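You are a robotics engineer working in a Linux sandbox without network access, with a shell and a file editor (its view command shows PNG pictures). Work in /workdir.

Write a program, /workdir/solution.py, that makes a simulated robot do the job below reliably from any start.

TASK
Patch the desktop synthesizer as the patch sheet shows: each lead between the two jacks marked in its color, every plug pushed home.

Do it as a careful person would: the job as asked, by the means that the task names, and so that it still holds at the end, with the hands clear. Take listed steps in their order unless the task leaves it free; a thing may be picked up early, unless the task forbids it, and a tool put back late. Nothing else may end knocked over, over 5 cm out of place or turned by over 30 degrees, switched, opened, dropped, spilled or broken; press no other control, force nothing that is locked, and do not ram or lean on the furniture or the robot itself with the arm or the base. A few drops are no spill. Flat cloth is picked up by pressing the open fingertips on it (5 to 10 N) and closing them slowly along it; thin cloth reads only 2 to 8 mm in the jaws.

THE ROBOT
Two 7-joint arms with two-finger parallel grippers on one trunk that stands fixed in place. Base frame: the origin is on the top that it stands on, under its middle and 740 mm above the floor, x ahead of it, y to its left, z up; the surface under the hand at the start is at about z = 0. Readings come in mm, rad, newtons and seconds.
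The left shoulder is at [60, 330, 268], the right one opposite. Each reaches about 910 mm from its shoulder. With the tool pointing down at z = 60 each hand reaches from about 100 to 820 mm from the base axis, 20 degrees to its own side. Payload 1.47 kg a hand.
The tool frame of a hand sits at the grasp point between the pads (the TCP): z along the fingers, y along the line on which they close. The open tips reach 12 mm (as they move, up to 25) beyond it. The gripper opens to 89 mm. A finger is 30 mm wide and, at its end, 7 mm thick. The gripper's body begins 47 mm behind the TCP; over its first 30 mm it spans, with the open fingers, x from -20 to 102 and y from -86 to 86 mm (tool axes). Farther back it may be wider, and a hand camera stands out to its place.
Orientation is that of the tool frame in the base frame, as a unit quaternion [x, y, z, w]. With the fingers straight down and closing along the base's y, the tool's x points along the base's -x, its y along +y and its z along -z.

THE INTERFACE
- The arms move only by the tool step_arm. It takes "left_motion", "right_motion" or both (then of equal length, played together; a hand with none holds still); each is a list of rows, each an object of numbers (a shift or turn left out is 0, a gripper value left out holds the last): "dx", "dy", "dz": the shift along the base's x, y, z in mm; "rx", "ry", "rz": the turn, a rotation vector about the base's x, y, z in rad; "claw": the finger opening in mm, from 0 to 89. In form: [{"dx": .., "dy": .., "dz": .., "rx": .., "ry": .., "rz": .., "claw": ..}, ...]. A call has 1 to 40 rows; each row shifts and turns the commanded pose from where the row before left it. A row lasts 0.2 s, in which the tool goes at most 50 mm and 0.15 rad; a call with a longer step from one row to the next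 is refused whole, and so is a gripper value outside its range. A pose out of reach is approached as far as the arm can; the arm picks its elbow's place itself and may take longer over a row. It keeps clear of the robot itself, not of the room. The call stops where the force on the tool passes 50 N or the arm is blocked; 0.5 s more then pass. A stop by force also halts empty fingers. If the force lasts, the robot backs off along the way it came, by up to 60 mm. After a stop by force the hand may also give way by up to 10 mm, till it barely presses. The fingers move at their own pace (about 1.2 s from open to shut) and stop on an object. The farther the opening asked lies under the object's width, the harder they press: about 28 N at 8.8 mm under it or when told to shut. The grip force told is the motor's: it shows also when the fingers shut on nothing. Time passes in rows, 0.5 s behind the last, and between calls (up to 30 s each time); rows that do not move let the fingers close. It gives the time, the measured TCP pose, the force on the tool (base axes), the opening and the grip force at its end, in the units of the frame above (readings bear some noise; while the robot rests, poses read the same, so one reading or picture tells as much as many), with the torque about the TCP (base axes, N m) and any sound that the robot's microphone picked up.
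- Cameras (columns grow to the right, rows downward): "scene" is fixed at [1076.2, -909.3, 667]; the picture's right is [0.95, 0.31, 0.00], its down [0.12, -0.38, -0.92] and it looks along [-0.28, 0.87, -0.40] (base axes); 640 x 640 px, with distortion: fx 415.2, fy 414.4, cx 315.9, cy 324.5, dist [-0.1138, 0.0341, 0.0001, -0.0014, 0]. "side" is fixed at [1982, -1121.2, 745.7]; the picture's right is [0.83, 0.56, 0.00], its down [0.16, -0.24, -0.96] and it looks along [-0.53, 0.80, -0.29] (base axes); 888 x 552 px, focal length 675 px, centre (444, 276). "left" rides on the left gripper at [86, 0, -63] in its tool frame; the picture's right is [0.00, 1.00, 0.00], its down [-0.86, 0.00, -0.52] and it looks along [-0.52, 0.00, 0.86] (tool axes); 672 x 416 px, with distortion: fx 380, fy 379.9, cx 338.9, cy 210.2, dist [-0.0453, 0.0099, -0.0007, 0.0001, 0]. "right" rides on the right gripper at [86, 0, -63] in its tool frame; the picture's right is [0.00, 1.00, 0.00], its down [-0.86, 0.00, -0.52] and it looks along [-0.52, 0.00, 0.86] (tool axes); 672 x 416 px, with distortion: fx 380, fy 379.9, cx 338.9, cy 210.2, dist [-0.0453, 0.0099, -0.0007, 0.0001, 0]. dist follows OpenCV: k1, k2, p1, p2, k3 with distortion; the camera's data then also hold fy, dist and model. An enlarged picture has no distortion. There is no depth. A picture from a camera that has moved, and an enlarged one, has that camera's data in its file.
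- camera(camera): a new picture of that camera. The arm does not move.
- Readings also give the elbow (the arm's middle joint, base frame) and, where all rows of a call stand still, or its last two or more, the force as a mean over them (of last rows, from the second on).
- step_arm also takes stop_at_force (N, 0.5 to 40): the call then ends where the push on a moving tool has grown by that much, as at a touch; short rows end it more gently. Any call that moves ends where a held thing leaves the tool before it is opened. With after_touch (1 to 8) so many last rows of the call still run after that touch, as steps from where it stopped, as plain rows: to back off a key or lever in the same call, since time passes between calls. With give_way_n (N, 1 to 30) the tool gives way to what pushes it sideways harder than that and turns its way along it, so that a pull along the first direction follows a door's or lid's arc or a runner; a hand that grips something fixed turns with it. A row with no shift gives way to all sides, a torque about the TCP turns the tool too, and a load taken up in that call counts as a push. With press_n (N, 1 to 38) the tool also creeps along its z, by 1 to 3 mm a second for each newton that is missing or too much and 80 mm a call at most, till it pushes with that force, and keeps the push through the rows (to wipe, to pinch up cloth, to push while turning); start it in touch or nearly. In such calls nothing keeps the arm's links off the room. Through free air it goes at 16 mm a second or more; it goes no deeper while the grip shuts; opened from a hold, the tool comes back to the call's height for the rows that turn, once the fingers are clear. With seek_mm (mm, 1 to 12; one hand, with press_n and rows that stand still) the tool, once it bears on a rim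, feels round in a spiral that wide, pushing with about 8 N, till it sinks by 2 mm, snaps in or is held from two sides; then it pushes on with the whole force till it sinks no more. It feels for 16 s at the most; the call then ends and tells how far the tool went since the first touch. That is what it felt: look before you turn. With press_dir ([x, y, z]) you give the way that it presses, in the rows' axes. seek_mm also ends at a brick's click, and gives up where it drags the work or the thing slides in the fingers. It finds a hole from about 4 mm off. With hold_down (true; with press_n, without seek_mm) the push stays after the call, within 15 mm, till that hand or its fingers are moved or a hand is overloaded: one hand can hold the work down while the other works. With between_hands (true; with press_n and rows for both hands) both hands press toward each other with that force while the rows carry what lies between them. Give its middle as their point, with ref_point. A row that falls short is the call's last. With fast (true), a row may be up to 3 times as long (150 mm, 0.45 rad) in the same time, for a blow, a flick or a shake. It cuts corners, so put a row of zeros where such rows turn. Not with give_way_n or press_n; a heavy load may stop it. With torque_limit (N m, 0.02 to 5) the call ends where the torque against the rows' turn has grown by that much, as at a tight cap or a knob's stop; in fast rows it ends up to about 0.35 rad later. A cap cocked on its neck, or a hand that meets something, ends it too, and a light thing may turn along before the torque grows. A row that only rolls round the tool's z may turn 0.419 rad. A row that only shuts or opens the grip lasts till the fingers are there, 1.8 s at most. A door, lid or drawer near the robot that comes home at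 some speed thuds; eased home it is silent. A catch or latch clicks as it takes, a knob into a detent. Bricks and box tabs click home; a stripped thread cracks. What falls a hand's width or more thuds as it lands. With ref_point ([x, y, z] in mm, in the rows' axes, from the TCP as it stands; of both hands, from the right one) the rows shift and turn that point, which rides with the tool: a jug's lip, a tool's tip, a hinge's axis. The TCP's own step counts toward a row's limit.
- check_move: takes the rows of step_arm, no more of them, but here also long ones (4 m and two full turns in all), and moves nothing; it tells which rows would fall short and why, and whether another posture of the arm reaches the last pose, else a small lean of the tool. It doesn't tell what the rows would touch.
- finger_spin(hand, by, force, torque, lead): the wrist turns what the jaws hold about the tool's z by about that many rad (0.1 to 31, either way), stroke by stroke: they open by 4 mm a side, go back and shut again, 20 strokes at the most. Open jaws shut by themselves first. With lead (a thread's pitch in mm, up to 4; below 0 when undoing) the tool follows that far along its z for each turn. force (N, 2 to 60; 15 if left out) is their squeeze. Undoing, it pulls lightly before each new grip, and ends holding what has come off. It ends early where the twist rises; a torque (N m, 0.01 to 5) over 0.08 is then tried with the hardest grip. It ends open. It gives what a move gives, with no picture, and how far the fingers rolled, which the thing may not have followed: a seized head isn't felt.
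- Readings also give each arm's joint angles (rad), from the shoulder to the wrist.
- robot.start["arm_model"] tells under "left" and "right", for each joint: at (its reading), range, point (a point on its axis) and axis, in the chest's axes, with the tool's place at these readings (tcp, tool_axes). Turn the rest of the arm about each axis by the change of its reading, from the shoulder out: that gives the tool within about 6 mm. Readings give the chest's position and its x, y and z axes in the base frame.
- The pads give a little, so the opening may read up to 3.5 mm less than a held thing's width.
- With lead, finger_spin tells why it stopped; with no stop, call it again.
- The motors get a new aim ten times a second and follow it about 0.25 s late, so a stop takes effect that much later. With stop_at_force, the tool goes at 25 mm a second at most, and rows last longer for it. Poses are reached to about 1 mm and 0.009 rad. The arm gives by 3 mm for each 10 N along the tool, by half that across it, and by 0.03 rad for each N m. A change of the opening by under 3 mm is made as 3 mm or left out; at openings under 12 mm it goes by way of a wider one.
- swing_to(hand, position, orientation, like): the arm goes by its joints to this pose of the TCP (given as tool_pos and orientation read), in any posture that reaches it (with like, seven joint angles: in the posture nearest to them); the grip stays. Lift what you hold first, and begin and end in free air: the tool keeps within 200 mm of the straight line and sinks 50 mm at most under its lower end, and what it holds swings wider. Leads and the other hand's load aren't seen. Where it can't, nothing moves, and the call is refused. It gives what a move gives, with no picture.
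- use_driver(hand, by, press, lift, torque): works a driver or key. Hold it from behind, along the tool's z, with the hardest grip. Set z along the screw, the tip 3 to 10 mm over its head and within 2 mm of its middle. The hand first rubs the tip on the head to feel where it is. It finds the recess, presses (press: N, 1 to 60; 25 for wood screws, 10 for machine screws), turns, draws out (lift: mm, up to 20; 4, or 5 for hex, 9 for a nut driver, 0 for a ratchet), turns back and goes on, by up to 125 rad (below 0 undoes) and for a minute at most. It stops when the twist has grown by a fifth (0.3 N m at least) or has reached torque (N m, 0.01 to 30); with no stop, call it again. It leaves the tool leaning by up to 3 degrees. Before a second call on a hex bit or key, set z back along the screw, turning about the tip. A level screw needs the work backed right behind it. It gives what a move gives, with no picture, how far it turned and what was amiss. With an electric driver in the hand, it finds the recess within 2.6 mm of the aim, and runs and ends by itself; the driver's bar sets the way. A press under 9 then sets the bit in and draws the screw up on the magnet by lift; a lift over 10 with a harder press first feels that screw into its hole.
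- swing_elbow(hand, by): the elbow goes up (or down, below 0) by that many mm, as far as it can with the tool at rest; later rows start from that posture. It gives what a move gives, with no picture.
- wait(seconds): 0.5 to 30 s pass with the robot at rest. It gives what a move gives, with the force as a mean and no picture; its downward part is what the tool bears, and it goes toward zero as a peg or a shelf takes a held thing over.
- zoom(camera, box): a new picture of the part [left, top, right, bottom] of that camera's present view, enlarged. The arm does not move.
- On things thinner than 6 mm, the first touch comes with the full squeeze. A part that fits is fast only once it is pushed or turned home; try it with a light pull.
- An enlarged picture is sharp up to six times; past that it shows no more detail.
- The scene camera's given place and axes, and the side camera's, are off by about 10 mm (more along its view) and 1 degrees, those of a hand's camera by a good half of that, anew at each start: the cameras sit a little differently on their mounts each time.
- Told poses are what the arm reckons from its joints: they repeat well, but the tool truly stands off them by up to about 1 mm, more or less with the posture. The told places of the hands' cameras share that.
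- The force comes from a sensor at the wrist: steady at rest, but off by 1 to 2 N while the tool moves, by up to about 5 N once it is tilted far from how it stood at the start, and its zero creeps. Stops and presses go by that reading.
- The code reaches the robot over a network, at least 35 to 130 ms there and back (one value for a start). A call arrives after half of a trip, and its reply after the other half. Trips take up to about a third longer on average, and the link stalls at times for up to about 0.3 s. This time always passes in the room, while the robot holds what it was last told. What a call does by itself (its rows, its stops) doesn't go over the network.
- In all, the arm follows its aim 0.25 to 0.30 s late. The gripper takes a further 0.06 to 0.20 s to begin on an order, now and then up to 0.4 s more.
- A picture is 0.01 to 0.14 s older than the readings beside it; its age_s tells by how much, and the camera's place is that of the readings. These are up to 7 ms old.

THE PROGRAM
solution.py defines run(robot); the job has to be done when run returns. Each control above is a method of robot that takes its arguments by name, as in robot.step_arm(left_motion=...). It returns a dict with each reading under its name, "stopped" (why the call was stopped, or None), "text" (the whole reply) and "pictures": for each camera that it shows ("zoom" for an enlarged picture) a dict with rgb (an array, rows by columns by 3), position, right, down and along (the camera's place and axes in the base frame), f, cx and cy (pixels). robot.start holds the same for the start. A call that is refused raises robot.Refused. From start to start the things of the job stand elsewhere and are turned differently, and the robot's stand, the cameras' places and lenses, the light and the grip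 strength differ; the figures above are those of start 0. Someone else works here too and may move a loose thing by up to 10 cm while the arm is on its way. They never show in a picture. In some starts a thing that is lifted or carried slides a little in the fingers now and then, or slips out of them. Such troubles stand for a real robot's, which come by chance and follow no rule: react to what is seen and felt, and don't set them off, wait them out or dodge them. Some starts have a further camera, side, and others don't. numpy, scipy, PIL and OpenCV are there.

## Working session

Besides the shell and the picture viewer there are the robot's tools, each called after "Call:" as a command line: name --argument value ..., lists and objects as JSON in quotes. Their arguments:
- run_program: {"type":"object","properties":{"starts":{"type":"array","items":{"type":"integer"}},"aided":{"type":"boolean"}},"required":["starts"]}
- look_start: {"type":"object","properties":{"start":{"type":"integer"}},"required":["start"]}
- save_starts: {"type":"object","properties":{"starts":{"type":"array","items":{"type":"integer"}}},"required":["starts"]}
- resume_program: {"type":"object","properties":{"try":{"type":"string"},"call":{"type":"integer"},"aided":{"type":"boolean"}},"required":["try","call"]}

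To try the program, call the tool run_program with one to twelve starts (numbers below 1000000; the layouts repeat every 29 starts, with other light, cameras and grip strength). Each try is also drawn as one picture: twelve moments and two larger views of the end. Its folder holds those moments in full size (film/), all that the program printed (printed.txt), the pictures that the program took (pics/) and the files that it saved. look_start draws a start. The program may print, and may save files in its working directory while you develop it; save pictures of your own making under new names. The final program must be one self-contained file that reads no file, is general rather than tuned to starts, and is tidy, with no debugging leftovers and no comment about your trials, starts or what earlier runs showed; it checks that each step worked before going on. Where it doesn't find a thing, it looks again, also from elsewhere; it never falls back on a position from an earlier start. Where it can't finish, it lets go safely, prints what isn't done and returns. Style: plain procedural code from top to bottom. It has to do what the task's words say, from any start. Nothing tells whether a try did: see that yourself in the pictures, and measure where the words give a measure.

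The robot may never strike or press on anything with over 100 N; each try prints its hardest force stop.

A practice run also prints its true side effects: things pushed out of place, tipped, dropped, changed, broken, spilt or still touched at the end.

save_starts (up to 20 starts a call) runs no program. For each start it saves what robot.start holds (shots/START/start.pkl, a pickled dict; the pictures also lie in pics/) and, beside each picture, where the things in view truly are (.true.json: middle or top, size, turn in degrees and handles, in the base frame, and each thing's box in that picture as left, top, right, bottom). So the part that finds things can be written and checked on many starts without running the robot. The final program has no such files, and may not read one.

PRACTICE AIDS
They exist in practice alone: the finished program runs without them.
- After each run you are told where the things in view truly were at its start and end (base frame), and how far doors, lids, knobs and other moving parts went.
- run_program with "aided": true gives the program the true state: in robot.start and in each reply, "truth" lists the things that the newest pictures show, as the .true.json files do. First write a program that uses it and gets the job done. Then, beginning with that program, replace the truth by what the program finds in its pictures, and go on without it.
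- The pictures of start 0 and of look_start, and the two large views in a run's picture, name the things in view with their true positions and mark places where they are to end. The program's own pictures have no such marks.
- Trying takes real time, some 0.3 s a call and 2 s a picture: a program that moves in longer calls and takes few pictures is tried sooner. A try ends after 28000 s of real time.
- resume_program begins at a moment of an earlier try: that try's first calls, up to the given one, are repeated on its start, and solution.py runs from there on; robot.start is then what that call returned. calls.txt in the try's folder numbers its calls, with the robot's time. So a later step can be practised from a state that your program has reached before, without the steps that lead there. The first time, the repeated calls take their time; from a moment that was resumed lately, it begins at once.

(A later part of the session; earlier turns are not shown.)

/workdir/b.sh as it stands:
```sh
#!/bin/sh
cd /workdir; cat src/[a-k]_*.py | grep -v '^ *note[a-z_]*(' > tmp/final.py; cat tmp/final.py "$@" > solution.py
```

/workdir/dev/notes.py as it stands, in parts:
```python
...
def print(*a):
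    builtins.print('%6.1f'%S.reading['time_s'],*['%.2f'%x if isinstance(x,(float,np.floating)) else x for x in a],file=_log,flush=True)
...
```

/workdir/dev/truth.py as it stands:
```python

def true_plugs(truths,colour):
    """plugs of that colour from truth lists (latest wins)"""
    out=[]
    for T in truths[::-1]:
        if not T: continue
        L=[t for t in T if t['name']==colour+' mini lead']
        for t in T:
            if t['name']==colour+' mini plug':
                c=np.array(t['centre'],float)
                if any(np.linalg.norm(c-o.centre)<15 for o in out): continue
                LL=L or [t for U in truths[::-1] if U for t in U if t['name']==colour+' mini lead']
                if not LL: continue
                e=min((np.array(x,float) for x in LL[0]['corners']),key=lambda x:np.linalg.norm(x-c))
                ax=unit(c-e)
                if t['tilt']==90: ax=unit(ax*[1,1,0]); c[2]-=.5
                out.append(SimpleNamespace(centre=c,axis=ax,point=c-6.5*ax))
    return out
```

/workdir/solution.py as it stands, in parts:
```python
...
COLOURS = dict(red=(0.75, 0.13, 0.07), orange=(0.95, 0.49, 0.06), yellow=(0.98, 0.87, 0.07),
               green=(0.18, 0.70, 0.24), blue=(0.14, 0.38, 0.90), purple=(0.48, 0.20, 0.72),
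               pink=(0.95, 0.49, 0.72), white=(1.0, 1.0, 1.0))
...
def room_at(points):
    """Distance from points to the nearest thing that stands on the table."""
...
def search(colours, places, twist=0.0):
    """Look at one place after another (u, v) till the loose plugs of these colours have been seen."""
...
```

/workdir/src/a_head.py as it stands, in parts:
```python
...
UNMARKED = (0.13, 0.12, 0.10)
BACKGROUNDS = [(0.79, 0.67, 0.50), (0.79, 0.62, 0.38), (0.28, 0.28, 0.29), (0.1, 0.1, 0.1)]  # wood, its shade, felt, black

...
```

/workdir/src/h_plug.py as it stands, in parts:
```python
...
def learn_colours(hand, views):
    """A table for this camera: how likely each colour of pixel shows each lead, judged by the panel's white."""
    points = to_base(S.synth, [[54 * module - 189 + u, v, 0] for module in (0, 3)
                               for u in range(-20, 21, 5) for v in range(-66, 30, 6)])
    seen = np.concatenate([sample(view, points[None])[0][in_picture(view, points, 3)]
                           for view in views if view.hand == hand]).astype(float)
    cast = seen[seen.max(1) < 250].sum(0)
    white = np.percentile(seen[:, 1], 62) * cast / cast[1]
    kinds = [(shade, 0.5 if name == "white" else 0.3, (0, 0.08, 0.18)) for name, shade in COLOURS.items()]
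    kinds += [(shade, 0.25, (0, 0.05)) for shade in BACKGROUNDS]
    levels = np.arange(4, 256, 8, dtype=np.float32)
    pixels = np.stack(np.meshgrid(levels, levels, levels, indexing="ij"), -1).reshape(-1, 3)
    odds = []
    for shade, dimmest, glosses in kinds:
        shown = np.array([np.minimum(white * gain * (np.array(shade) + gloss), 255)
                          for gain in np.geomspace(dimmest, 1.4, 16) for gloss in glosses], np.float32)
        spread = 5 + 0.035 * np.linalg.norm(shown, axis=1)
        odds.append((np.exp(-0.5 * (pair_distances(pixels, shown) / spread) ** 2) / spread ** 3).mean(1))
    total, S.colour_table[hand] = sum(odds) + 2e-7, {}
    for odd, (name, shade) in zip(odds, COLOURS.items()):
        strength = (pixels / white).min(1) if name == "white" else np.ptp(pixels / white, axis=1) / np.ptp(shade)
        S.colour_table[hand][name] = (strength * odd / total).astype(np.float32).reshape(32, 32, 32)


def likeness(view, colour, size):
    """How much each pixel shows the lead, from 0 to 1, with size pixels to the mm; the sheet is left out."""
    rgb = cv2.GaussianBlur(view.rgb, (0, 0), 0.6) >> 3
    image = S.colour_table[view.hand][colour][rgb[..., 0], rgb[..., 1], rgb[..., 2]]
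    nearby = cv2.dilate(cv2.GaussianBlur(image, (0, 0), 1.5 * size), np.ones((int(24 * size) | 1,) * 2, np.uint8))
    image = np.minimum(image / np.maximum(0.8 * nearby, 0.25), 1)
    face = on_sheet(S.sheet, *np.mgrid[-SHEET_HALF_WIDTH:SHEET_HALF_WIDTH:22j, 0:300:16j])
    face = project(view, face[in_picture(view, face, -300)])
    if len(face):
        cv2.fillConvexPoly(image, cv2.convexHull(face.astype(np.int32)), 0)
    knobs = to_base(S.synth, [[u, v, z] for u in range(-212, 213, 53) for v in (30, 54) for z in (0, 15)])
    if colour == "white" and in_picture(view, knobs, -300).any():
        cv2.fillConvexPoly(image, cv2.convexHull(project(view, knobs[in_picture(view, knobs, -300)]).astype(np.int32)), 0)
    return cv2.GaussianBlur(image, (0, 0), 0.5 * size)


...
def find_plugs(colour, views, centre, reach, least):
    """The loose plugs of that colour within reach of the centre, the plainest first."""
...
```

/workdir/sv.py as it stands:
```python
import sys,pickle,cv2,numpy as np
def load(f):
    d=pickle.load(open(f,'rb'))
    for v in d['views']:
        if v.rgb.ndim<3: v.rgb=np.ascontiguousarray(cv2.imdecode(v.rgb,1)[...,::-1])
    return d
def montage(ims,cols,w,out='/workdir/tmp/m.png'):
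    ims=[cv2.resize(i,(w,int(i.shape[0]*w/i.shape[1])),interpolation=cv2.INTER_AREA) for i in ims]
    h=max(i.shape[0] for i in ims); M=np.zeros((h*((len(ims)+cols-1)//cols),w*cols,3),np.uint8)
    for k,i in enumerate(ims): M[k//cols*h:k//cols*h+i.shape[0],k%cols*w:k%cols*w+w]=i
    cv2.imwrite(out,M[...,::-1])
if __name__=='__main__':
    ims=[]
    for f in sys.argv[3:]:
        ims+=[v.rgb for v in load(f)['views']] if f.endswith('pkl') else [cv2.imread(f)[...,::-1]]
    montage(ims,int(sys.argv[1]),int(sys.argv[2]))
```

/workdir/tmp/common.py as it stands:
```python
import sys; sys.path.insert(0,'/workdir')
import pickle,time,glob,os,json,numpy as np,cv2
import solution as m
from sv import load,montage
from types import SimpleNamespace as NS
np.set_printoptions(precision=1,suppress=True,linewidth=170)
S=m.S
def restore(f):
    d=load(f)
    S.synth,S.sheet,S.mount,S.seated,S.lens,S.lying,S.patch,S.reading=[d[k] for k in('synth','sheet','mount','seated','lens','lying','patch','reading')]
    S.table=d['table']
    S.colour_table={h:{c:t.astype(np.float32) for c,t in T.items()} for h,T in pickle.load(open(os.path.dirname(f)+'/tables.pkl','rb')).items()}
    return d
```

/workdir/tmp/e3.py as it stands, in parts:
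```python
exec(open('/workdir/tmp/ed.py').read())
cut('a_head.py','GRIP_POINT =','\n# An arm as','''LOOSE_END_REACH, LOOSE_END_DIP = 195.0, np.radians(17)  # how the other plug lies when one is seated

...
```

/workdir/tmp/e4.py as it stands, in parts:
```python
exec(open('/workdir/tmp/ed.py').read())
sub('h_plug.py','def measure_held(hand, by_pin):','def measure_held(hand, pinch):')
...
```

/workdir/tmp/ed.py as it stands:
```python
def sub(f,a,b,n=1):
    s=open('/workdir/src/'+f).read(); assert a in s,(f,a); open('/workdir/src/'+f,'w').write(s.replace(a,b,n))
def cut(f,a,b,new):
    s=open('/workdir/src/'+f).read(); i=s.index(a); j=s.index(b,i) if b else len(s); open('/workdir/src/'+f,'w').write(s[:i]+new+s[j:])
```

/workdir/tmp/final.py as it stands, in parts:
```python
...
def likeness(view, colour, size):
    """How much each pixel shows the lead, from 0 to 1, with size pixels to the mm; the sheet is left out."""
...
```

View /workdir/tmp/m.png

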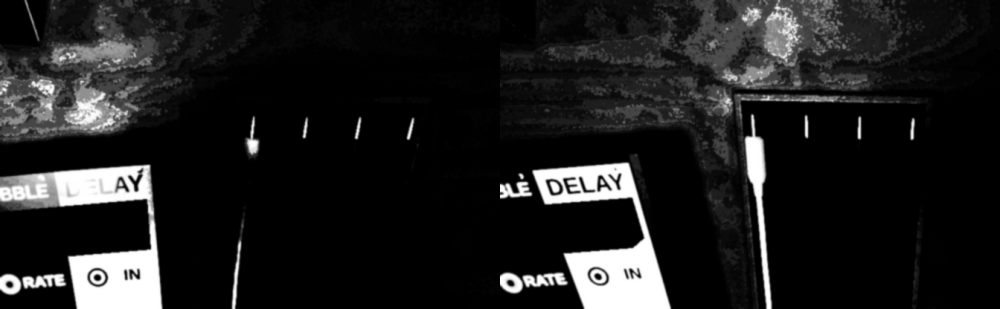

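```bash
cd /workdir; cat tmp/a4.py; cat src/g_survey.py; cat src/d_cam.py | head -90
```

```text
exec(open('/workdir/tmp/common.py').read())
def truth_of(d,p):
    T=[t for v in d['views'] for t in v.truth or [] if t['name']==d['colour']+' mini plug']
    if not T: return None
    t=min(T,key=lambda t:np.linalg.norm(t['centre']-p.point)); q=min(m.true_plugs([v.truth for v in d['views']],d['colour']),key=lambda q:np.linalg.norm(q.point-p.point))
    dip=np.radians(90-t['tilt']); ax=np.cos(dip)*m.unit(q.axis*[1,1,0])-np.sin(dip)*m.UP
    return NS(point=np.array(t['centre'])-6.5*ax-.5*m.UP*(t['tilt']==90),axis=ax)
def errs(p,q):
    e=p.point-q.point
    return np.r_[e@q.axis,e@np.cross(m.UP,q.axis),e[2],np.degrees(m.wrap(m.yaw_of(p.axis)-m.yaw_of(q.axis))),np.degrees(m.dip_of(p)-m.dip_of(q))]
if __name__=='__main__':
  ims=[];E=[]
  for f in sorted(glob.glob(sys.argv[1]+'/views/*_plug.pkl')):
    d=restore(f); t=time.time(); P=m.find_plugs(d['colour'],d['views'],d['centre'],130,.55)
    if not P: print(f[5:],'none'); continue
    p=max(P,key=lambda p:p.score-np.linalg.norm(p.point-d['centre'])/500); q=truth_of(d,p)
    if q is None: continue
    E.append(errs(p,q)); print(f[5:15],f[-13:-9],d['colour'][:3],'%.2f'%p.score,'dip %2d'%np.degrees(m.dip_of(q)),E[-1],'%.1fs'%(time.time()-t))
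    for v in d['views'][:1]:
        side=m.unit(np.cross(p.axis,p.point-v.told[0])); g=m.grid(p.point-5*p.axis,-p.axis,side,35,10,.2)
        im=m.likeness(v,d['colour'],v.f/(1.1*v.told[0][2])); ims.append(np.vstack([m.sample(v,g),np.repeat((m.sample(v,g,im)*255).astype(np.uint8)[...,None],3,2)]))
  print('mean',np.mean(E,0),'rms',np.sqrt(np.mean(np.square(E),0)))
  montage(ims[:20],5,280)

# ---------------------------------------------------------------- getting to know the table

def survey():
    """Find the synthesizer and the sheet from high above; gives the pictures that showed them."""
    for hand in HANDS:
        position, axes = pose_now(hand)
        if position[2] < 330:
            glide(hand, [(np.r_[position[:2], 335], axes)])
    for x, y, height in ((320, 200, 650), (260, 150, 700), (400, 260, 620)):
        for hand in sorted(HANDS, key=lambda h: abs(pose_now(h)[0][1])):
            travel_to_pose(hand, viewpoint(np.array([x, y if hand == "left" else -y, 0]), 0, 0, height))
        views = [look(hand) for hand in HANDS]
        synth, spots = find_synth(views)
        if len(spots) < 8:
            continue
        S.synth = synth
        score, sheet = find_sheet(views)
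        if score > 0.4:
            S.sheet, S.free_height = sheet, ARCH_HEIGHT
            return views
    raise Setback("the synthesizer and its sheet were not found")


def look_from(hand, target, yaw, slant, distance):
    """A list with the picture from that viewpoint, empty where the hand cannot get there."""
    return [look(hand)] if travel_to_pose(hand, viewpoint(target, yaw, slant, distance)) else []


def look_round(target, twist=0.0):
    """Pictures of a place from three sides, by the hand that has it at a good distance."""
    for hand in sorted(HANDS, key=lambda h: abs(np.linalg.norm(target - foot_of(h)) - 400)):
        park(other_hand(hand))
        outward = yaw_of(target - foot_of(hand)) + twist
        views = [view for yaw in (-0.9, 0, 0.9) for view in look_from(hand, target, outward + yaw, 0.28, 430)]
        if len(views) > 1:
            return views
    return []


def look_nearer(hand):
    """A list with the picture from much nearer along the line of sight, empty where the hand cannot get there."""
    here = station_now(hand)
    sight = pose_now(hand)[1] @ [-np.sin(CAMERA_TILT), 0, np.cos(CAMERA_TILT)]
    near = here[0] + sight * (PANEL_HEIGHT + 65 - here[0][2]) / sight[2], *here[1:]
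    if not can_follow(hand, way_through(hand, [here, near])):
        return []
    go_along(hand, [near], 40)
    view = look(hand)
    go_along(hand, [here], 40)
    return [view]


def panel_views(hand, twist, near=False):
    u = np.clip(to_frame(S.synth, [400, foot_of(hand)[1] / 3, 0])[0], -100, 100)
    target = to_base(S.synth, [u, -24, 0])
    views = []
    for yaw, slant, distance in ((-1.4, 0.5, 380), (-0.5, 0.6, 400), (0.4, 0.25, 360), (1.4, 0.5, 380)):
        seen = look_from(hand, target, yaw_of(target - foot_of(hand)) + yaw + twist, slant, distance)
        views += seen + (look_nearer(hand) if seen and near and slant > 0.4 else [])
    return views


def calibrate_hands():
    """Let each hand look at the panel from several sides, till its camera is known well; gives the pictures."""
    for twist in (0.0, 0.3, -0.3):
        views = []
        for hand in HANDS:
            park(other_hand(hand))
            set_grip(hand, READY_OPENING)
            views += panel_views(hand, twist, near=True)
        if calibrate(views):
            return views
        survey()
    raise Setback("the jacks could not be measured")


def read_patch():
    """Read the sheet until two pictures agree."""
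    readings = []
    for hand in HANDS[::-1]:
        park(other_hand(hand))
        for aside, slant in ((0.15, 0.65), (-0.15, 0.55), (0.45, 0.7), (-0.45, 0.7)):
            for view in look_from(hand, on_sheet(S.sheet, 0.0, 255.0), S.sheet.yaw - np.pi / 2 + aside, slant, 420):
                score, sheet = fit_sheet([view], S.sheet)
                if score < 0.45:
                    score, sheet = find_sheet([view])
                if score < 0.45:
                    continue
                S.sheet, patch = sheet, read_sheet(view, sheet)
                if patch and patch in readings:
                    return patch
                readings.append(patch)
    raise Setback("the sheet could not be read")

# ---------------------------------------------------------------- cameras

CAMERA_IN_TOOL = np.array([86.0, 0.0, -63.0])
CAMERA_TILT = np.radians(31.1)
MOUNT_SPREAD = np.array([5, 5, 8, 0.009, 0.009, 0.009])  # how far a camera may sit from its told place
POSE_SPREAD = np.array([0.5, 0.5, 0.5, 0.0015, 0.0015, 0.0015])  # and the hand from its own


def make_view(hand, picture):
    """A picture without distortion, with the camera's told place."""
    rgb, f, centre = picture["rgb"], picture["f"], np.array([picture["cx"], picture["cy"]])
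    if "dist" in picture:
        told = np.array([[f, 0, centre[0]], [0, picture["fy"], centre[1]], [0, 0, 1]])
        square = np.array([[f, 0, centre[0]], [0, f, centre[1]], [0, 0, 1]])
        rgb = cv2.undistort(rgb, told, np.array(picture["dist"], float), None, square)
    axes = Rotation.from_matrix(np.c_[picture["right"], picture["down"], picture["along"]]).as_matrix()
    return SimpleNamespace(hand=hand, rgb=rgb, f=f, centre=centre, told=(np.array(picture["position"], float), axes),
                           tool=pose_now(hand))


def camera_pose(view, mount=None):
    """The camera's place, corrected by how it truly sits on its mount."""
    mount = S.mount[view.hand] if mount is None else mount
    position, axes = view.told
    return position + axes @ mount[:3], axes @ turn(mount[3:])


def project(view, points, mount=None):
    position, axes = camera_pose(view, mount)
    d = (np.asarray(points, float) - position) @ axes
    return view.centre + view.f * d[..., :2] / np.maximum(d[..., 2:], 1e-3)


def ray(view, pixel):
    position, axes = camera_pose(view)
    return position, unit(axes @ np.r_[(np.asarray(pixel) - view.centre) / view.f, 1])


def in_picture(view, points, border=0):
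    pixels = project(view, points)
    return ((pixels >= border) & (pixels <= np.array(view.rgb.shape[1::-1]) - 1 - border)).all(-1)


def sample(view, points, image=None):
    """The picture's values at a grid of points in space."""
    pixels = np.clip(project(view, points), -9999, 9999).astype(np.float32)
    return cv2.remap(view.rgb if image is None else image, pixels[..., 0], pixels[..., 1], cv2.INTER_LINEAR,
                     borderMode=cv2.BORDER_REPLICATE)


def grid(origin, across, along, half_across, half_along, pitch):
    """Points on a plane: columns run along 'across', rows along 'along'."""
    a = np.arange(-round(half_across / pitch), round(half_across / pitch) + 1) * pitch
    b = np.arange(-round(half_along / pitch), round(half_along / pitch) + 1) * pitch
    return origin + a[None, :, None] * across + b[:, None, None] * along


def look(hand):
    command("wait", seconds=0.5)
    view = make_view(hand, S.robot.camera(camera=hand)["pictures"][hand])
    S.lens[hand] = (view.f, view.centre, view.rgb.shape)
    return view


def look_closer(hand, points, border=12):
    """An enlarged picture of the part of the view that holds the points."""
    command("wait", seconds=0.5)
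    f, centre, shape = S.lens[hand]
    position, axes = pose_now(hand)
    c, s = np.cos(CAMERA_TILT), np.sin(CAMERA_TILT)
    view = SimpleNamespace(hand=hand, f=f, centre=centre,
                           told=(position + axes @ CAMERA_IN_TOOL, axes @ [[0, -c, -s], [1, 0, 0], [0, -s, c]]))
    pixels, size = project(view, points), np.array(shape[1::-1])
    low = np.clip(pixels.min(0) - border, 0, size - 60)
    high = np.clip(pixels.max(0) + border, low + 60, size)
    box = [int(x) for x in (*low, *high)]
    return make_view(hand, S.robot.zoom(camera=hand, box=box)["pictures"]["zoom"])


def viewpoint(target, yaw, slant, distance):
    """Tool pose whose camera stands toward yaw from the target and looks at it, slant away from straight down."""
    axes = tool_axes(yaw, CAMERA_TILT - slant)
    camera = target + distance * (np.sin(slant) * heading(yaw) + np.cos(slant) * UP)
    return camera - axes @ CAMERA_IN_TOOL, axes
```

```bash
cd /workdir; cat > tmp/e.py <<'E'
exec(open('/workdir/tmp/ed.py').read())
sub('src/h_plug.py','''    kinds = [(shade, 0.5 if name == "white" else 0.3, (0, 0.08, 0.18)) for name, shade in COLOURS.items()]
''','''    kinds = [(shade, 0.25, (0, 0.08, 0.18)) for shade in COLOURS.values()]
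''')
sub('src/h_plug.py','''    total, S.colour_table[hand] = sum(odds) + 2e-7, {}
    for odd, (name, shade) in zip(odds, COLOURS.items()):
        strength = (pixels / white).min(1) if name == "white" else np.ptp(pixels / white, axis=1) / np.ptp(shade)
        S.colour_table[hand][name] = (strength * odd / total).astype(np.float32).reshape(32, 32, 32)
''','''    total, shares, S.colour_table[hand] = sum(odds) + 2e-7, pixels / white, {}
    for odd, (name, shade) in zip(odds, COLOURS.items()):
        if name == "white":
            value = np.maximum(shares.min(1) - 0.7 * np.ptp(shares, axis=1), 0)
        else:
            value = np.ptp(shares, axis=1) / np.ptp(shade) * odd / total
        S.colour_table[hand][name] = value.astype(np.float32).reshape(32, 32, 32)
''')
sub('src/h_plug.py','''    nearby = cv2.dilate(cv2.GaussianBlur(image, (0, 0), 1.5 * size), np.ones((int(24 * size) | 1,) * 2, np.uint8))
    image = np.minimum(image / np.maximum(0.8 * nearby, 0.25), 1)
''','''    window = np.ones((int(24 * size) | 1,) * 2, np.uint8)
    if colour == "white":
        image = cv2.morphologyEx(image, cv2.MORPH_TOPHAT, window)
    nearby = cv2.dilate(cv2.GaussianBlur(image, (0, 0), 1.5 * size), window)
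    image = np.minimum(image / np.maximum(0.8 * nearby, 0.18 if colour == "white" else 0.25), 1)
''')
E
cp solution.py tmp/sol_old.py; python3 tmp/e.py; ./b.sh dev/truth.py
cat > tmp/q3.py <<'E'
from common import *
if len(sys.argv)>2:
    import sol_old as m, common; S=common.S=m.S
def truth0(n):
    T=[]
    for f in glob.glob('/workdir/shots/%d/pics/*.true.json'%(n%29)):
        j=json.load(open(f)); j=j if isinstance(j,list) else j.get('things',j)
        T+=[np.array(t['centre'],float) for t in j if t['name']=='white mini plug']
    return T
out=[]
for r in sorted(glob.glob('/workdir/runs/'+sys.argv[1])):
    F=sorted(glob.glob(r+'/views/0*search.pkl'))[:3]+[f for f in sorted(glob.glob(r+'/views/0*plug.pkl'))][:4]
    if not F: continue
    V=[v for f in sorted(glob.glob(r+'/views/0*search.pkl'))[:3] for v in load(f)['views']]
    d=restore(F[0])
    for h in {v.hand for v in V}: m.learn_colours(h,V)
    T=truth0(int(r.split('start')[1])); line=''
    for f in F:
        tab=dict(S.colour_table); d=restore(f); S.colour_table=tab
        TT=T+[np.array(t['centre'],float) for v in d['views'] for t in v.truth or [] if t['name']=='white mini plug']
        P=m.find_plugs('white',d['views'],d['centre'],290 if 'search' in f else 130,.5)
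        ok=[p.score for p in P if any(np.linalg.norm(p.point-t)<16 for t in TT)]; bad=[p for p in P if not any(np.linalg.norm(p.point-t)<16 for t in TT)]
        line+=' | %s %s x%s'%(f[-10:-9] if 'search' in f else 'P',','.join('%d'%(100*s) for s in ok),'' if not bad else '%d%s'%(100*bad[0].score,'p' if m.room_at(bad[0].point[None]*[1,1,0])[0]<10 else 't'))
    print(r[14:],line)
E
cd tmp; (python3 q3.py '0[12][09]_*' > o1.txt &  python3 q3.py '0[12][09]_*' old > o2.txt; wait); cat o1.txt; echo; cat o2.txt
```

```text
019_start0  | s  x62p | s  x92t | s  x91t | P  x57p | P  x | P  x | P  x
019_start1  | s  x64p | s  x86t | s  x65p | P  x85t | P  x50t
019_start2  | s  x67p | s  x95t | s  x89t | P  x | P  x | P  x | P  x72p
019_start5  | s  x68p | s  x93t | s  x87t | P  x | P  x | P  x | P  x
020_start0  | s  x68p | s  x91t | s  x90t | P  x62p | P  x54p | P  x70p | P  x
020_start1  | s  x71p | s  x87t | s  x94t | P  x55p | P  x56p | P  x57p | P  x57p
020_start2  | s  x64p | s  x95t | s  x92t | P  x | P  x59p | P  x64p | P  x57p
020_start4  | s  x64p | s  x91t | s  x72p | P  x | P  x51p | P  x56p | P  x

019_start0  | s  x62p | s  x92t | s  x91t | P  x57p | P  x | P  x | P  x
019_start1  | s  x64p | s  x86t | s  x65p | P  x85t | P  x50t
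019_start2  | s  x67p | s  x95t | s  x89t | P  x | P  x | P  x | P  x72p
019_start5  | s  x68p | s  x93t | s  x87t | P  x | P  x | P  x | P  x
020_start0  | s  x68p | s  x91t | s  x90t | P  x62p | P  x54p | P  x70p | P  x
020_start1  | s  x71p | s  x87t | s  x94t | P  x55p | P  x56p | P  x57p | P  x57p
020_start2  | s  x64p | s  x95t | s  x92t | P  x | P  x59p | P  x64p | P  x57p
020_start4  | s  x64p | s  x91t | s  x72p | P  x | P  x51p | P  x56p | P  xTraceback (most recent call last):
  File "/workdir/tmp/e.py", line 2, in <module>
    sub('src/h_plug.py','''    kinds = [(shade, 0.5 if name == "white" else 0.3, (0, 0.08, 0.18)) for name, shade in COLOURS.items()]
    ~~~^^^^^^^^^^^^^^^^^^^^^^^^^^^^^^^^^^^^^^^^^^^^^^^^^^^^^^^^^^^^^^^^^^^^^^^^^^^^^^^^^^^^^^^^^^^^^^^^^^^^^^^^^^^^^^^^^^^^^^^^^^^^^^
    ''','''    kinds = [(shade, 0.25, (0, 0.08, 0.18)) for shade in COLOURS.values()]
    ^^^^^^^^^^^^^^^^^^^^^^^^^^^^^^^^^^^^^^^^^^^^^^^^^^^^^^^^^^^^^^^^^^^^^^^^^^^^^^^^^
    ''')
    ^^^^
  File "<string>", line 2, in sub
FileNotFoundError: [Errno 2] No such file or directory: '/workdir/src/src/h_plug.py'
```

```bash
cd /workdir; cat tmp/ed.py; sed -i "s#'src/#'#" tmp/e.py; python3 tmp/e.py; ./b.sh dev/truth.py; cd tmp; sed -i 's/any(np.linalg.norm(p.point-t)<16 for t in TT)/good(p)/g; s/^out=\[\]/def good(p): q=m.to_frame(S.synth,p.point); return abs(q[0])>235 and 7<p.point[2]<23 and abs(abs(p.axis@S.synth.axes[:,1])-1)<.06/' q3.py;  (python3 q3.py '0[12][09]_*' > o1.txt &  python3 q3.py '0[12][09]_*' old > o2.txt; wait); cat o1.txt; echo; cat o2.txt
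```

```text
def sub(f,a,b,n=1):
    s=open('/workdir/src/'+f).read(); assert a in s,(f,a); open('/workdir/src/'+f,'w').write(s.replace(a,b,n))
def cut(f,a,b,new):
    s=open('/workdir/src/'+f).read(); i=s.index(a); j=s.index(b,i) if b else len(s); open('/workdir/src/'+f,'w').write(s[:i]+new+s[j:])
019_start0  | s  x50p | s  x70p | s  x66p | P  x63p | P  x | P  x | P  x
019_start1  | s  x63p | s  x65p | s  x74p | P 74 x | P  x51p
019_start2  | s  x70p | s 82,71 x70p | s  x59p | P  x | P  x | P  x50t | P  x68p
019_start5  | s  x58p | s 77,69 x70p | s  x65p | P  x | P  x | P  x | P  x
020_start0  | s  x56p | s  x70p | s  x71p | P  x | P  x | P  x66p | P  x
020_start1  | s  x65p | s  x68p | s 77,70 x65p | P 78 x58p | P 76 x | P 77 x | P 77 x59p
020_start2  | s  x53p | s 81,70 x71p | s  x65p | P  x | P  x59p | P  x54p | P  x52p
020_start4  | s  x63p | s 66 x61p | s  x60p | P  x51p | P  x51p | P  x52p | P  x

019_start0  | s  x62p | s 92,85 x75p | s  x91t | P  x57p | P  x | P  x | P  x
019_start1  | s  x64p | s 86,72 x72p | s  x65p | P 85 x | P  x50t
019_start2  | s  x67p | s 95,87 x74p | s  x89t | P  x | P  x | P  x | P  x72p
019_start5  | s  x68p | s 93,88 x71p | s 87 x76p | P  x | P  x | P  x | P  x
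020_start0  | s  x68p | s 91,84 x72p | s 90 x71p | P  x62p | P  x54p | P  x70p | P  x
020_start1  | s  x71p | s 87,73 x72p | s 94 x66p | P  x55p | P  x56p | P 50 x57p | P 51 x57p
020_start2  | s  x64p | s 95,85 x73p | s 92,88 x67p | P  x | P  x59p | P  x64p | P  x57p
020_start4  | s  x64p | s 91,86 x62p | s  x72p | P  x | P  x51p | P  x56p | P  x
```

```bash
cd /workdir; cat > tmp/q2.py <<'E'
from common import *
import sol_old as o
r='/workdir/runs/019_start0'
F=sorted(glob.glob(r+'/views/0*search.pkl'))[:3]
V=[v for f in F for v in load(f)['views']]
d=restore(F[1]); o.S.__dict__.update(S.__dict__); o.S.colour_table={}
for h in {v.hand for v in V}: m.learn_colours(h,V); o.learn_colours(h,V)
ims=[]
for v in d['views'][:2]:
    size=v.f/(1.1*v.told[0][2]); ims.append(v.rgb)
    for M in (o,m):
        im=M.likeness(v,'white',size); ims.append(np.repeat((im*255).astype(np.uint8)[...,None],3,2))
montage(ims,3,520)
E
cd tmp; python3 q2.py
```

```text
(no output)
```

View /workdir/tmp/m.png

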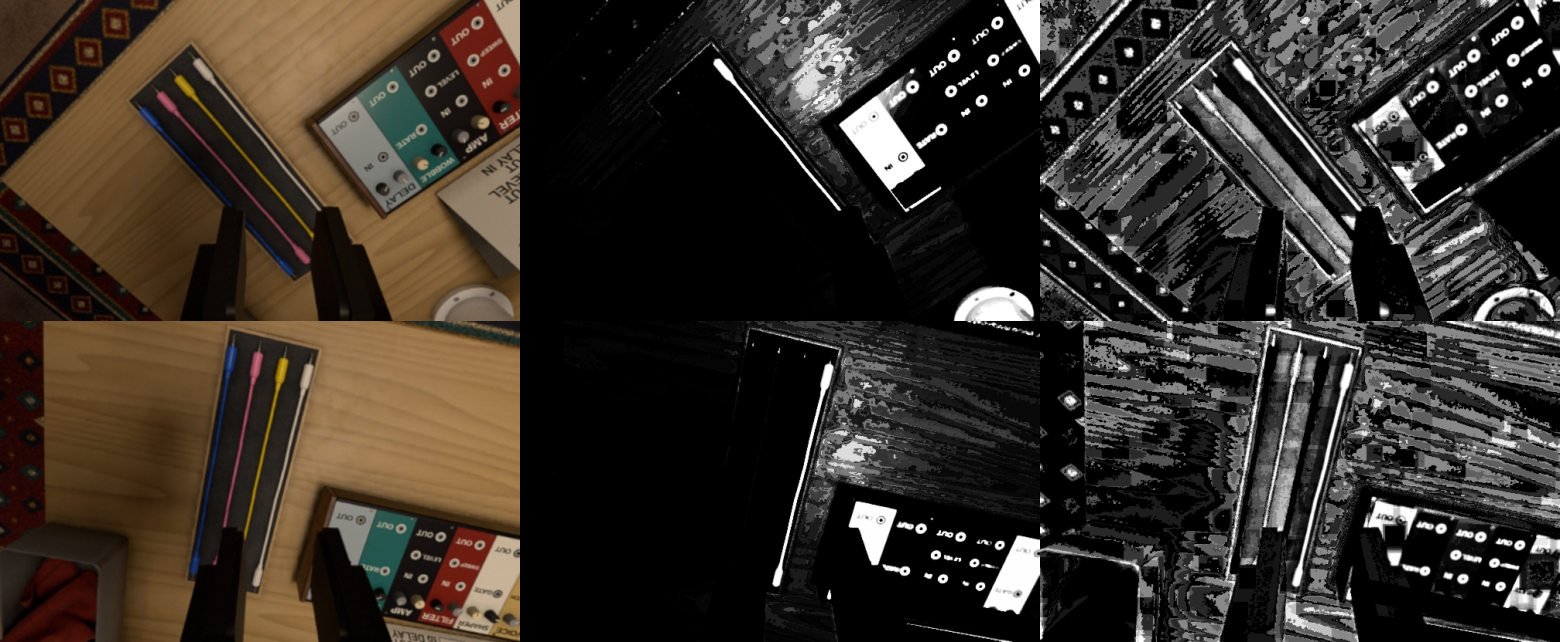

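```bash
cd /workdir; cat > tmp/e.py <<'E'
exec(open('/workdir/tmp/ed.py').read())
sub('h_plug.py','''    total, shares, S.colour_table[hand] = sum(odds) + 2e-7, pixels / white, {}
    for odd, (name, shade) in zip(odds, COLOURS.items()):
        if name == "white":
            value = np.maximum(shares.min(1) - 0.7 * np.ptp(shares, axis=1), 0)
        else:
            value = np.ptp(shares, axis=1) / np.ptp(shade) * odd / total
        S.colour_table[hand][name] = value.astype(np.float32).reshape(32, 32, 32)
''','''    total, S.colour_table[hand] = sum(odds) + 2e-7, {}
    for odd, (name, shade) in zip(odds, COLOURS.items()):
        strength = (pixels / white).min(1) if name == "white" else np.ptp(pixels / white, axis=1) / np.ptp(shade)
        S.colour_table[hand][name] = (strength * odd / total).astype(np.float32).reshape(32, 32, 32)
''')
sub('h_plug.py','''    window = np.ones((int(24 * size) | 1,) * 2, np.uint8)
    if colour == "white":
        image = cv2.morphologyEx(image, cv2.MORPH_TOPHAT, window)
    nearby = cv2.dilate(cv2.GaussianBlur(image, (0, 0), 1.5 * size), window)
    image = np.minimum(image / np.maximum(0.8 * nearby, 0.18 if colour == "white" else 0.25), 1)
''','''    nearby = cv2.dilate(cv2.GaussianBlur(image, (0, 0), 1.5 * size), np.ones((int(24 * size) | 1,) * 2, np.uint8))
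    image = np.minimum(image / np.maximum(0.8 * nearby, 0.25), 1)
''')
sub('h_plug.py','(shade, 0.25, (0, 0.08, 0.18)) for shade in COLOURS','(shade, 0.28, (0, 0.08, 0.18)) for shade in COLOURS')
sub('a_head.py','(0.28, 0.28, 0.29)','(0.18, 0.18, 0.19)')
E
python3 tmp/e.py; ./b.sh dev/truth.py; cd tmp;  (python3 q3.py '019_*' > o1.txt &  python3 q3.py '020_*' > o2.txt; wait); cat o1.txt o2.txt
```

```text
019_start0  | s  x70p | s 84,79 x69p | s 83 x76p | P  x57p | P  x | P  x | P  x
019_start1  | s  x68p | s 80,70 x73p | s  x77p | P 84 x | P  x59p
019_start2  | s  x70p | s 89,82 x73p | s  x79t | P  x | P  x | P  x | P  x72p
019_start5  | s  x67p | s 85,80 x71p | s 84 x75p | P  x | P  x | P  x | P  x
020_start0  | s  x70p | s 81,78 x71p | s 85 x73p | P  x61p | P  x53p | P  x71p | P  x
020_start1  | s  x71p | s 80,75 x72p | s 88,59 x73p | P 74 x56p | P 68 x55p | P 72 x57p | P 72 x54p
020_start2  | s  x60p | s 89,78 x74p | s 80 x72p | P  x | P  x57p | P  x60p | P  x57p
020_start4  | s  x72p | s 87,83 x57p | s 79 x74p | P  x | P  x60p | P  x59p | P  x
```

```bash
cd /workdir; cat > tmp/e.py <<'E'
exec(open('/workdir/tmp/ed.py').read())
sub('h_plug.py','''    image = np.minimum(image / np.maximum(0.8 * nearby, 0.25), 1)
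''','''    image = np.clip(image / np.maximum(0.65 * nearby, 0.2) - 0.25, 0, 1)
''')
E
python3 tmp/e.py; ./b.sh dev/truth.py; cd tmp;  (python3 q3.py '019_*' > o1.txt &  python3 q3.py '020_*' > o2.txt; wait); cat o1.txt o2.txt; cd ..; python3 tmp/a4.py 'runs/0[12][09]*' | tail -32
```

```text
019_start0  | s  x62p | s 89,82 x71p | s 86 x75p | P  x70p | P  x | P  x | P  x
019_start1  | s  x66p | s 86,69 x74p | s  x75p | P 83 x | P  x61p
019_start2  | s  x68p | s 93,84 x68p | s  x86t | P  x | P  x51p | P  x | P  x72p
019_start5  | s  x67p | s 90,85 x71p | s 83 x76p | P  x | P  x | P  x | P  x
020_start0  | s  x72p | s 90,82 x72p | s 86 x73p | P  x63p | P  x52p | P  x70p | P  x
020_start1  | s  x67p | s 85,74 x71p | s 91 x75p | P 71 x59p | P 65 x57p | P 70 x58p | P 68 x58p
020_start2  | s  x61p | s 92,82 x74p | s 89,81 x72p | P  x | P  x57p | P  x61p | P  x56p
020_start4  | s  x71p | s 89,84 x59p | s 77 x75p | P  x | P  x60p | P  x56p | P  x
019_start1 0318 blu 0.89 dip  0 [-1.5  0.8  1.   0.7 -3.1] 0.4s
019_start1 0400 blu 0.90 dip 17 [-1.1  0.1 -0.5  2.6  8.2] 0.4s
019_start2 0174 red 0.94 dip  0 [ 0.4 -0.7  1.5  0.8 -1.2] 0.9s
019_start2 0262 red 0.95 dip  0 [-0.9  2.2  1.9  0.5 -1.9] 0.5s
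019_start2 0279 red 0.96 dip  0 [-1.4  0.3  0.5  1.9 -1.2] 0.8s
019_start2 0330 red 0.87 dip  0 [ 1.1  2.1  1.4  1.8 -4.5] 0.4s
019_start2 0352 red 0.92 dip  0 [ 0.1 -1.1  5.1 -3.3 -8.1] 0.9s
019_start2 0381 red 0.90 dip  0 [ 1.3  1.   2.4 -0.3 -0.8] 0.2s
019_start2 0457 red 0.86 dip  0 [-0.7 -3.   3.9 -3.6 -8.5] 0.3s
019_start2 0516 red 0.96 dip  6 [-1.2  0.2  1.1 -0.9 -0. ] 0.6s
019_start2 0594 ora 0.91 dip  0 [ 0.2 -0.6  2.1  0.7 -3.4] 0.6s
019_start5 0168 red 0.93 dip  0 [-0.6  0.4  2.  -0.4 -3. ] 0.9s
019_start5 0238 red 0.98 dip 17 [ 0.   0.5 -0.   0.5  0.9] 0.7s
019_start5 0295 red 0.98 dip 18 [ 0.4  0.9  0.2  0.8 -0.8] 0.4s
019_start5 0457 ora 0.92 dip  0 [-0.8  0.3  1.4 -0.5 -3.6] 0.8s
019_start5 0528 ora 0.95 dip 17 [-0.7  0.3 -0.  -0.8 -1.2] 0.5s
020_start0 0204 red 0.96 dip  0 [-0.9 -0.3  1.2 -0.7 -2. ] 0.5s
020_start0 0293 red 0.89 dip 18 [-2.1 -1.5  1.3  0.7  3.3] 0.7s
020_start0 0392 red 0.98 dip 19 [-2.  -0.6 -0.1  0.4 -1.8] 0.5s
020_start0 0511 ora 0.94 dip  0 [-0.4 -0.9  0.2 -0.5 -1.4] 0.6s
020_start1 0536 blu 0.92 dip  0 [-0.9  0.6  0.8  0.6 -0.1] 0.5s
020_start2 0210 red 0.95 dip  0 [-0.7 -0.5  0.8  1.2 -1. ] 0.8s
020_start2 0300 red 0.95 dip  2 [-2.5  0.5  0.2  0.  -2.9] 0.6s
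020_start2 0391 red 0.94 dip  4 [-2.4 -0.6  0.   1.3  1.3] 0.9s
020_start2 0484 red 0.90 dip 17 [ 2.1 -6.   1.3 67.  -1.1] 1.0s
020_start2 0529 red 0.92 dip -7 [ 0.   0.3  0.6  0.2 -3.4] 0.6s
020_start4 0213 red 0.96 dip  0 [-1.2 -0.5  0.7 -0.  -0.1] 0.4s
020_start4/views/0373_plug.pkl none
020_start4/views/0419_plug.pkl none
020_start4 0482 ora 0.86 dip  0 [-1.4 -0.6 -0.4  0.3  0.3] 0.2s
020_start4 0602 ora 0.98 dip  0 [-0.1 -0.7 -0.6  0.8 -0.9] 0.8s
mean [-0.2 -0.1  1.   2.  -1.3] rms [ 1.4  1.6  1.7 11.1  3.1]
```

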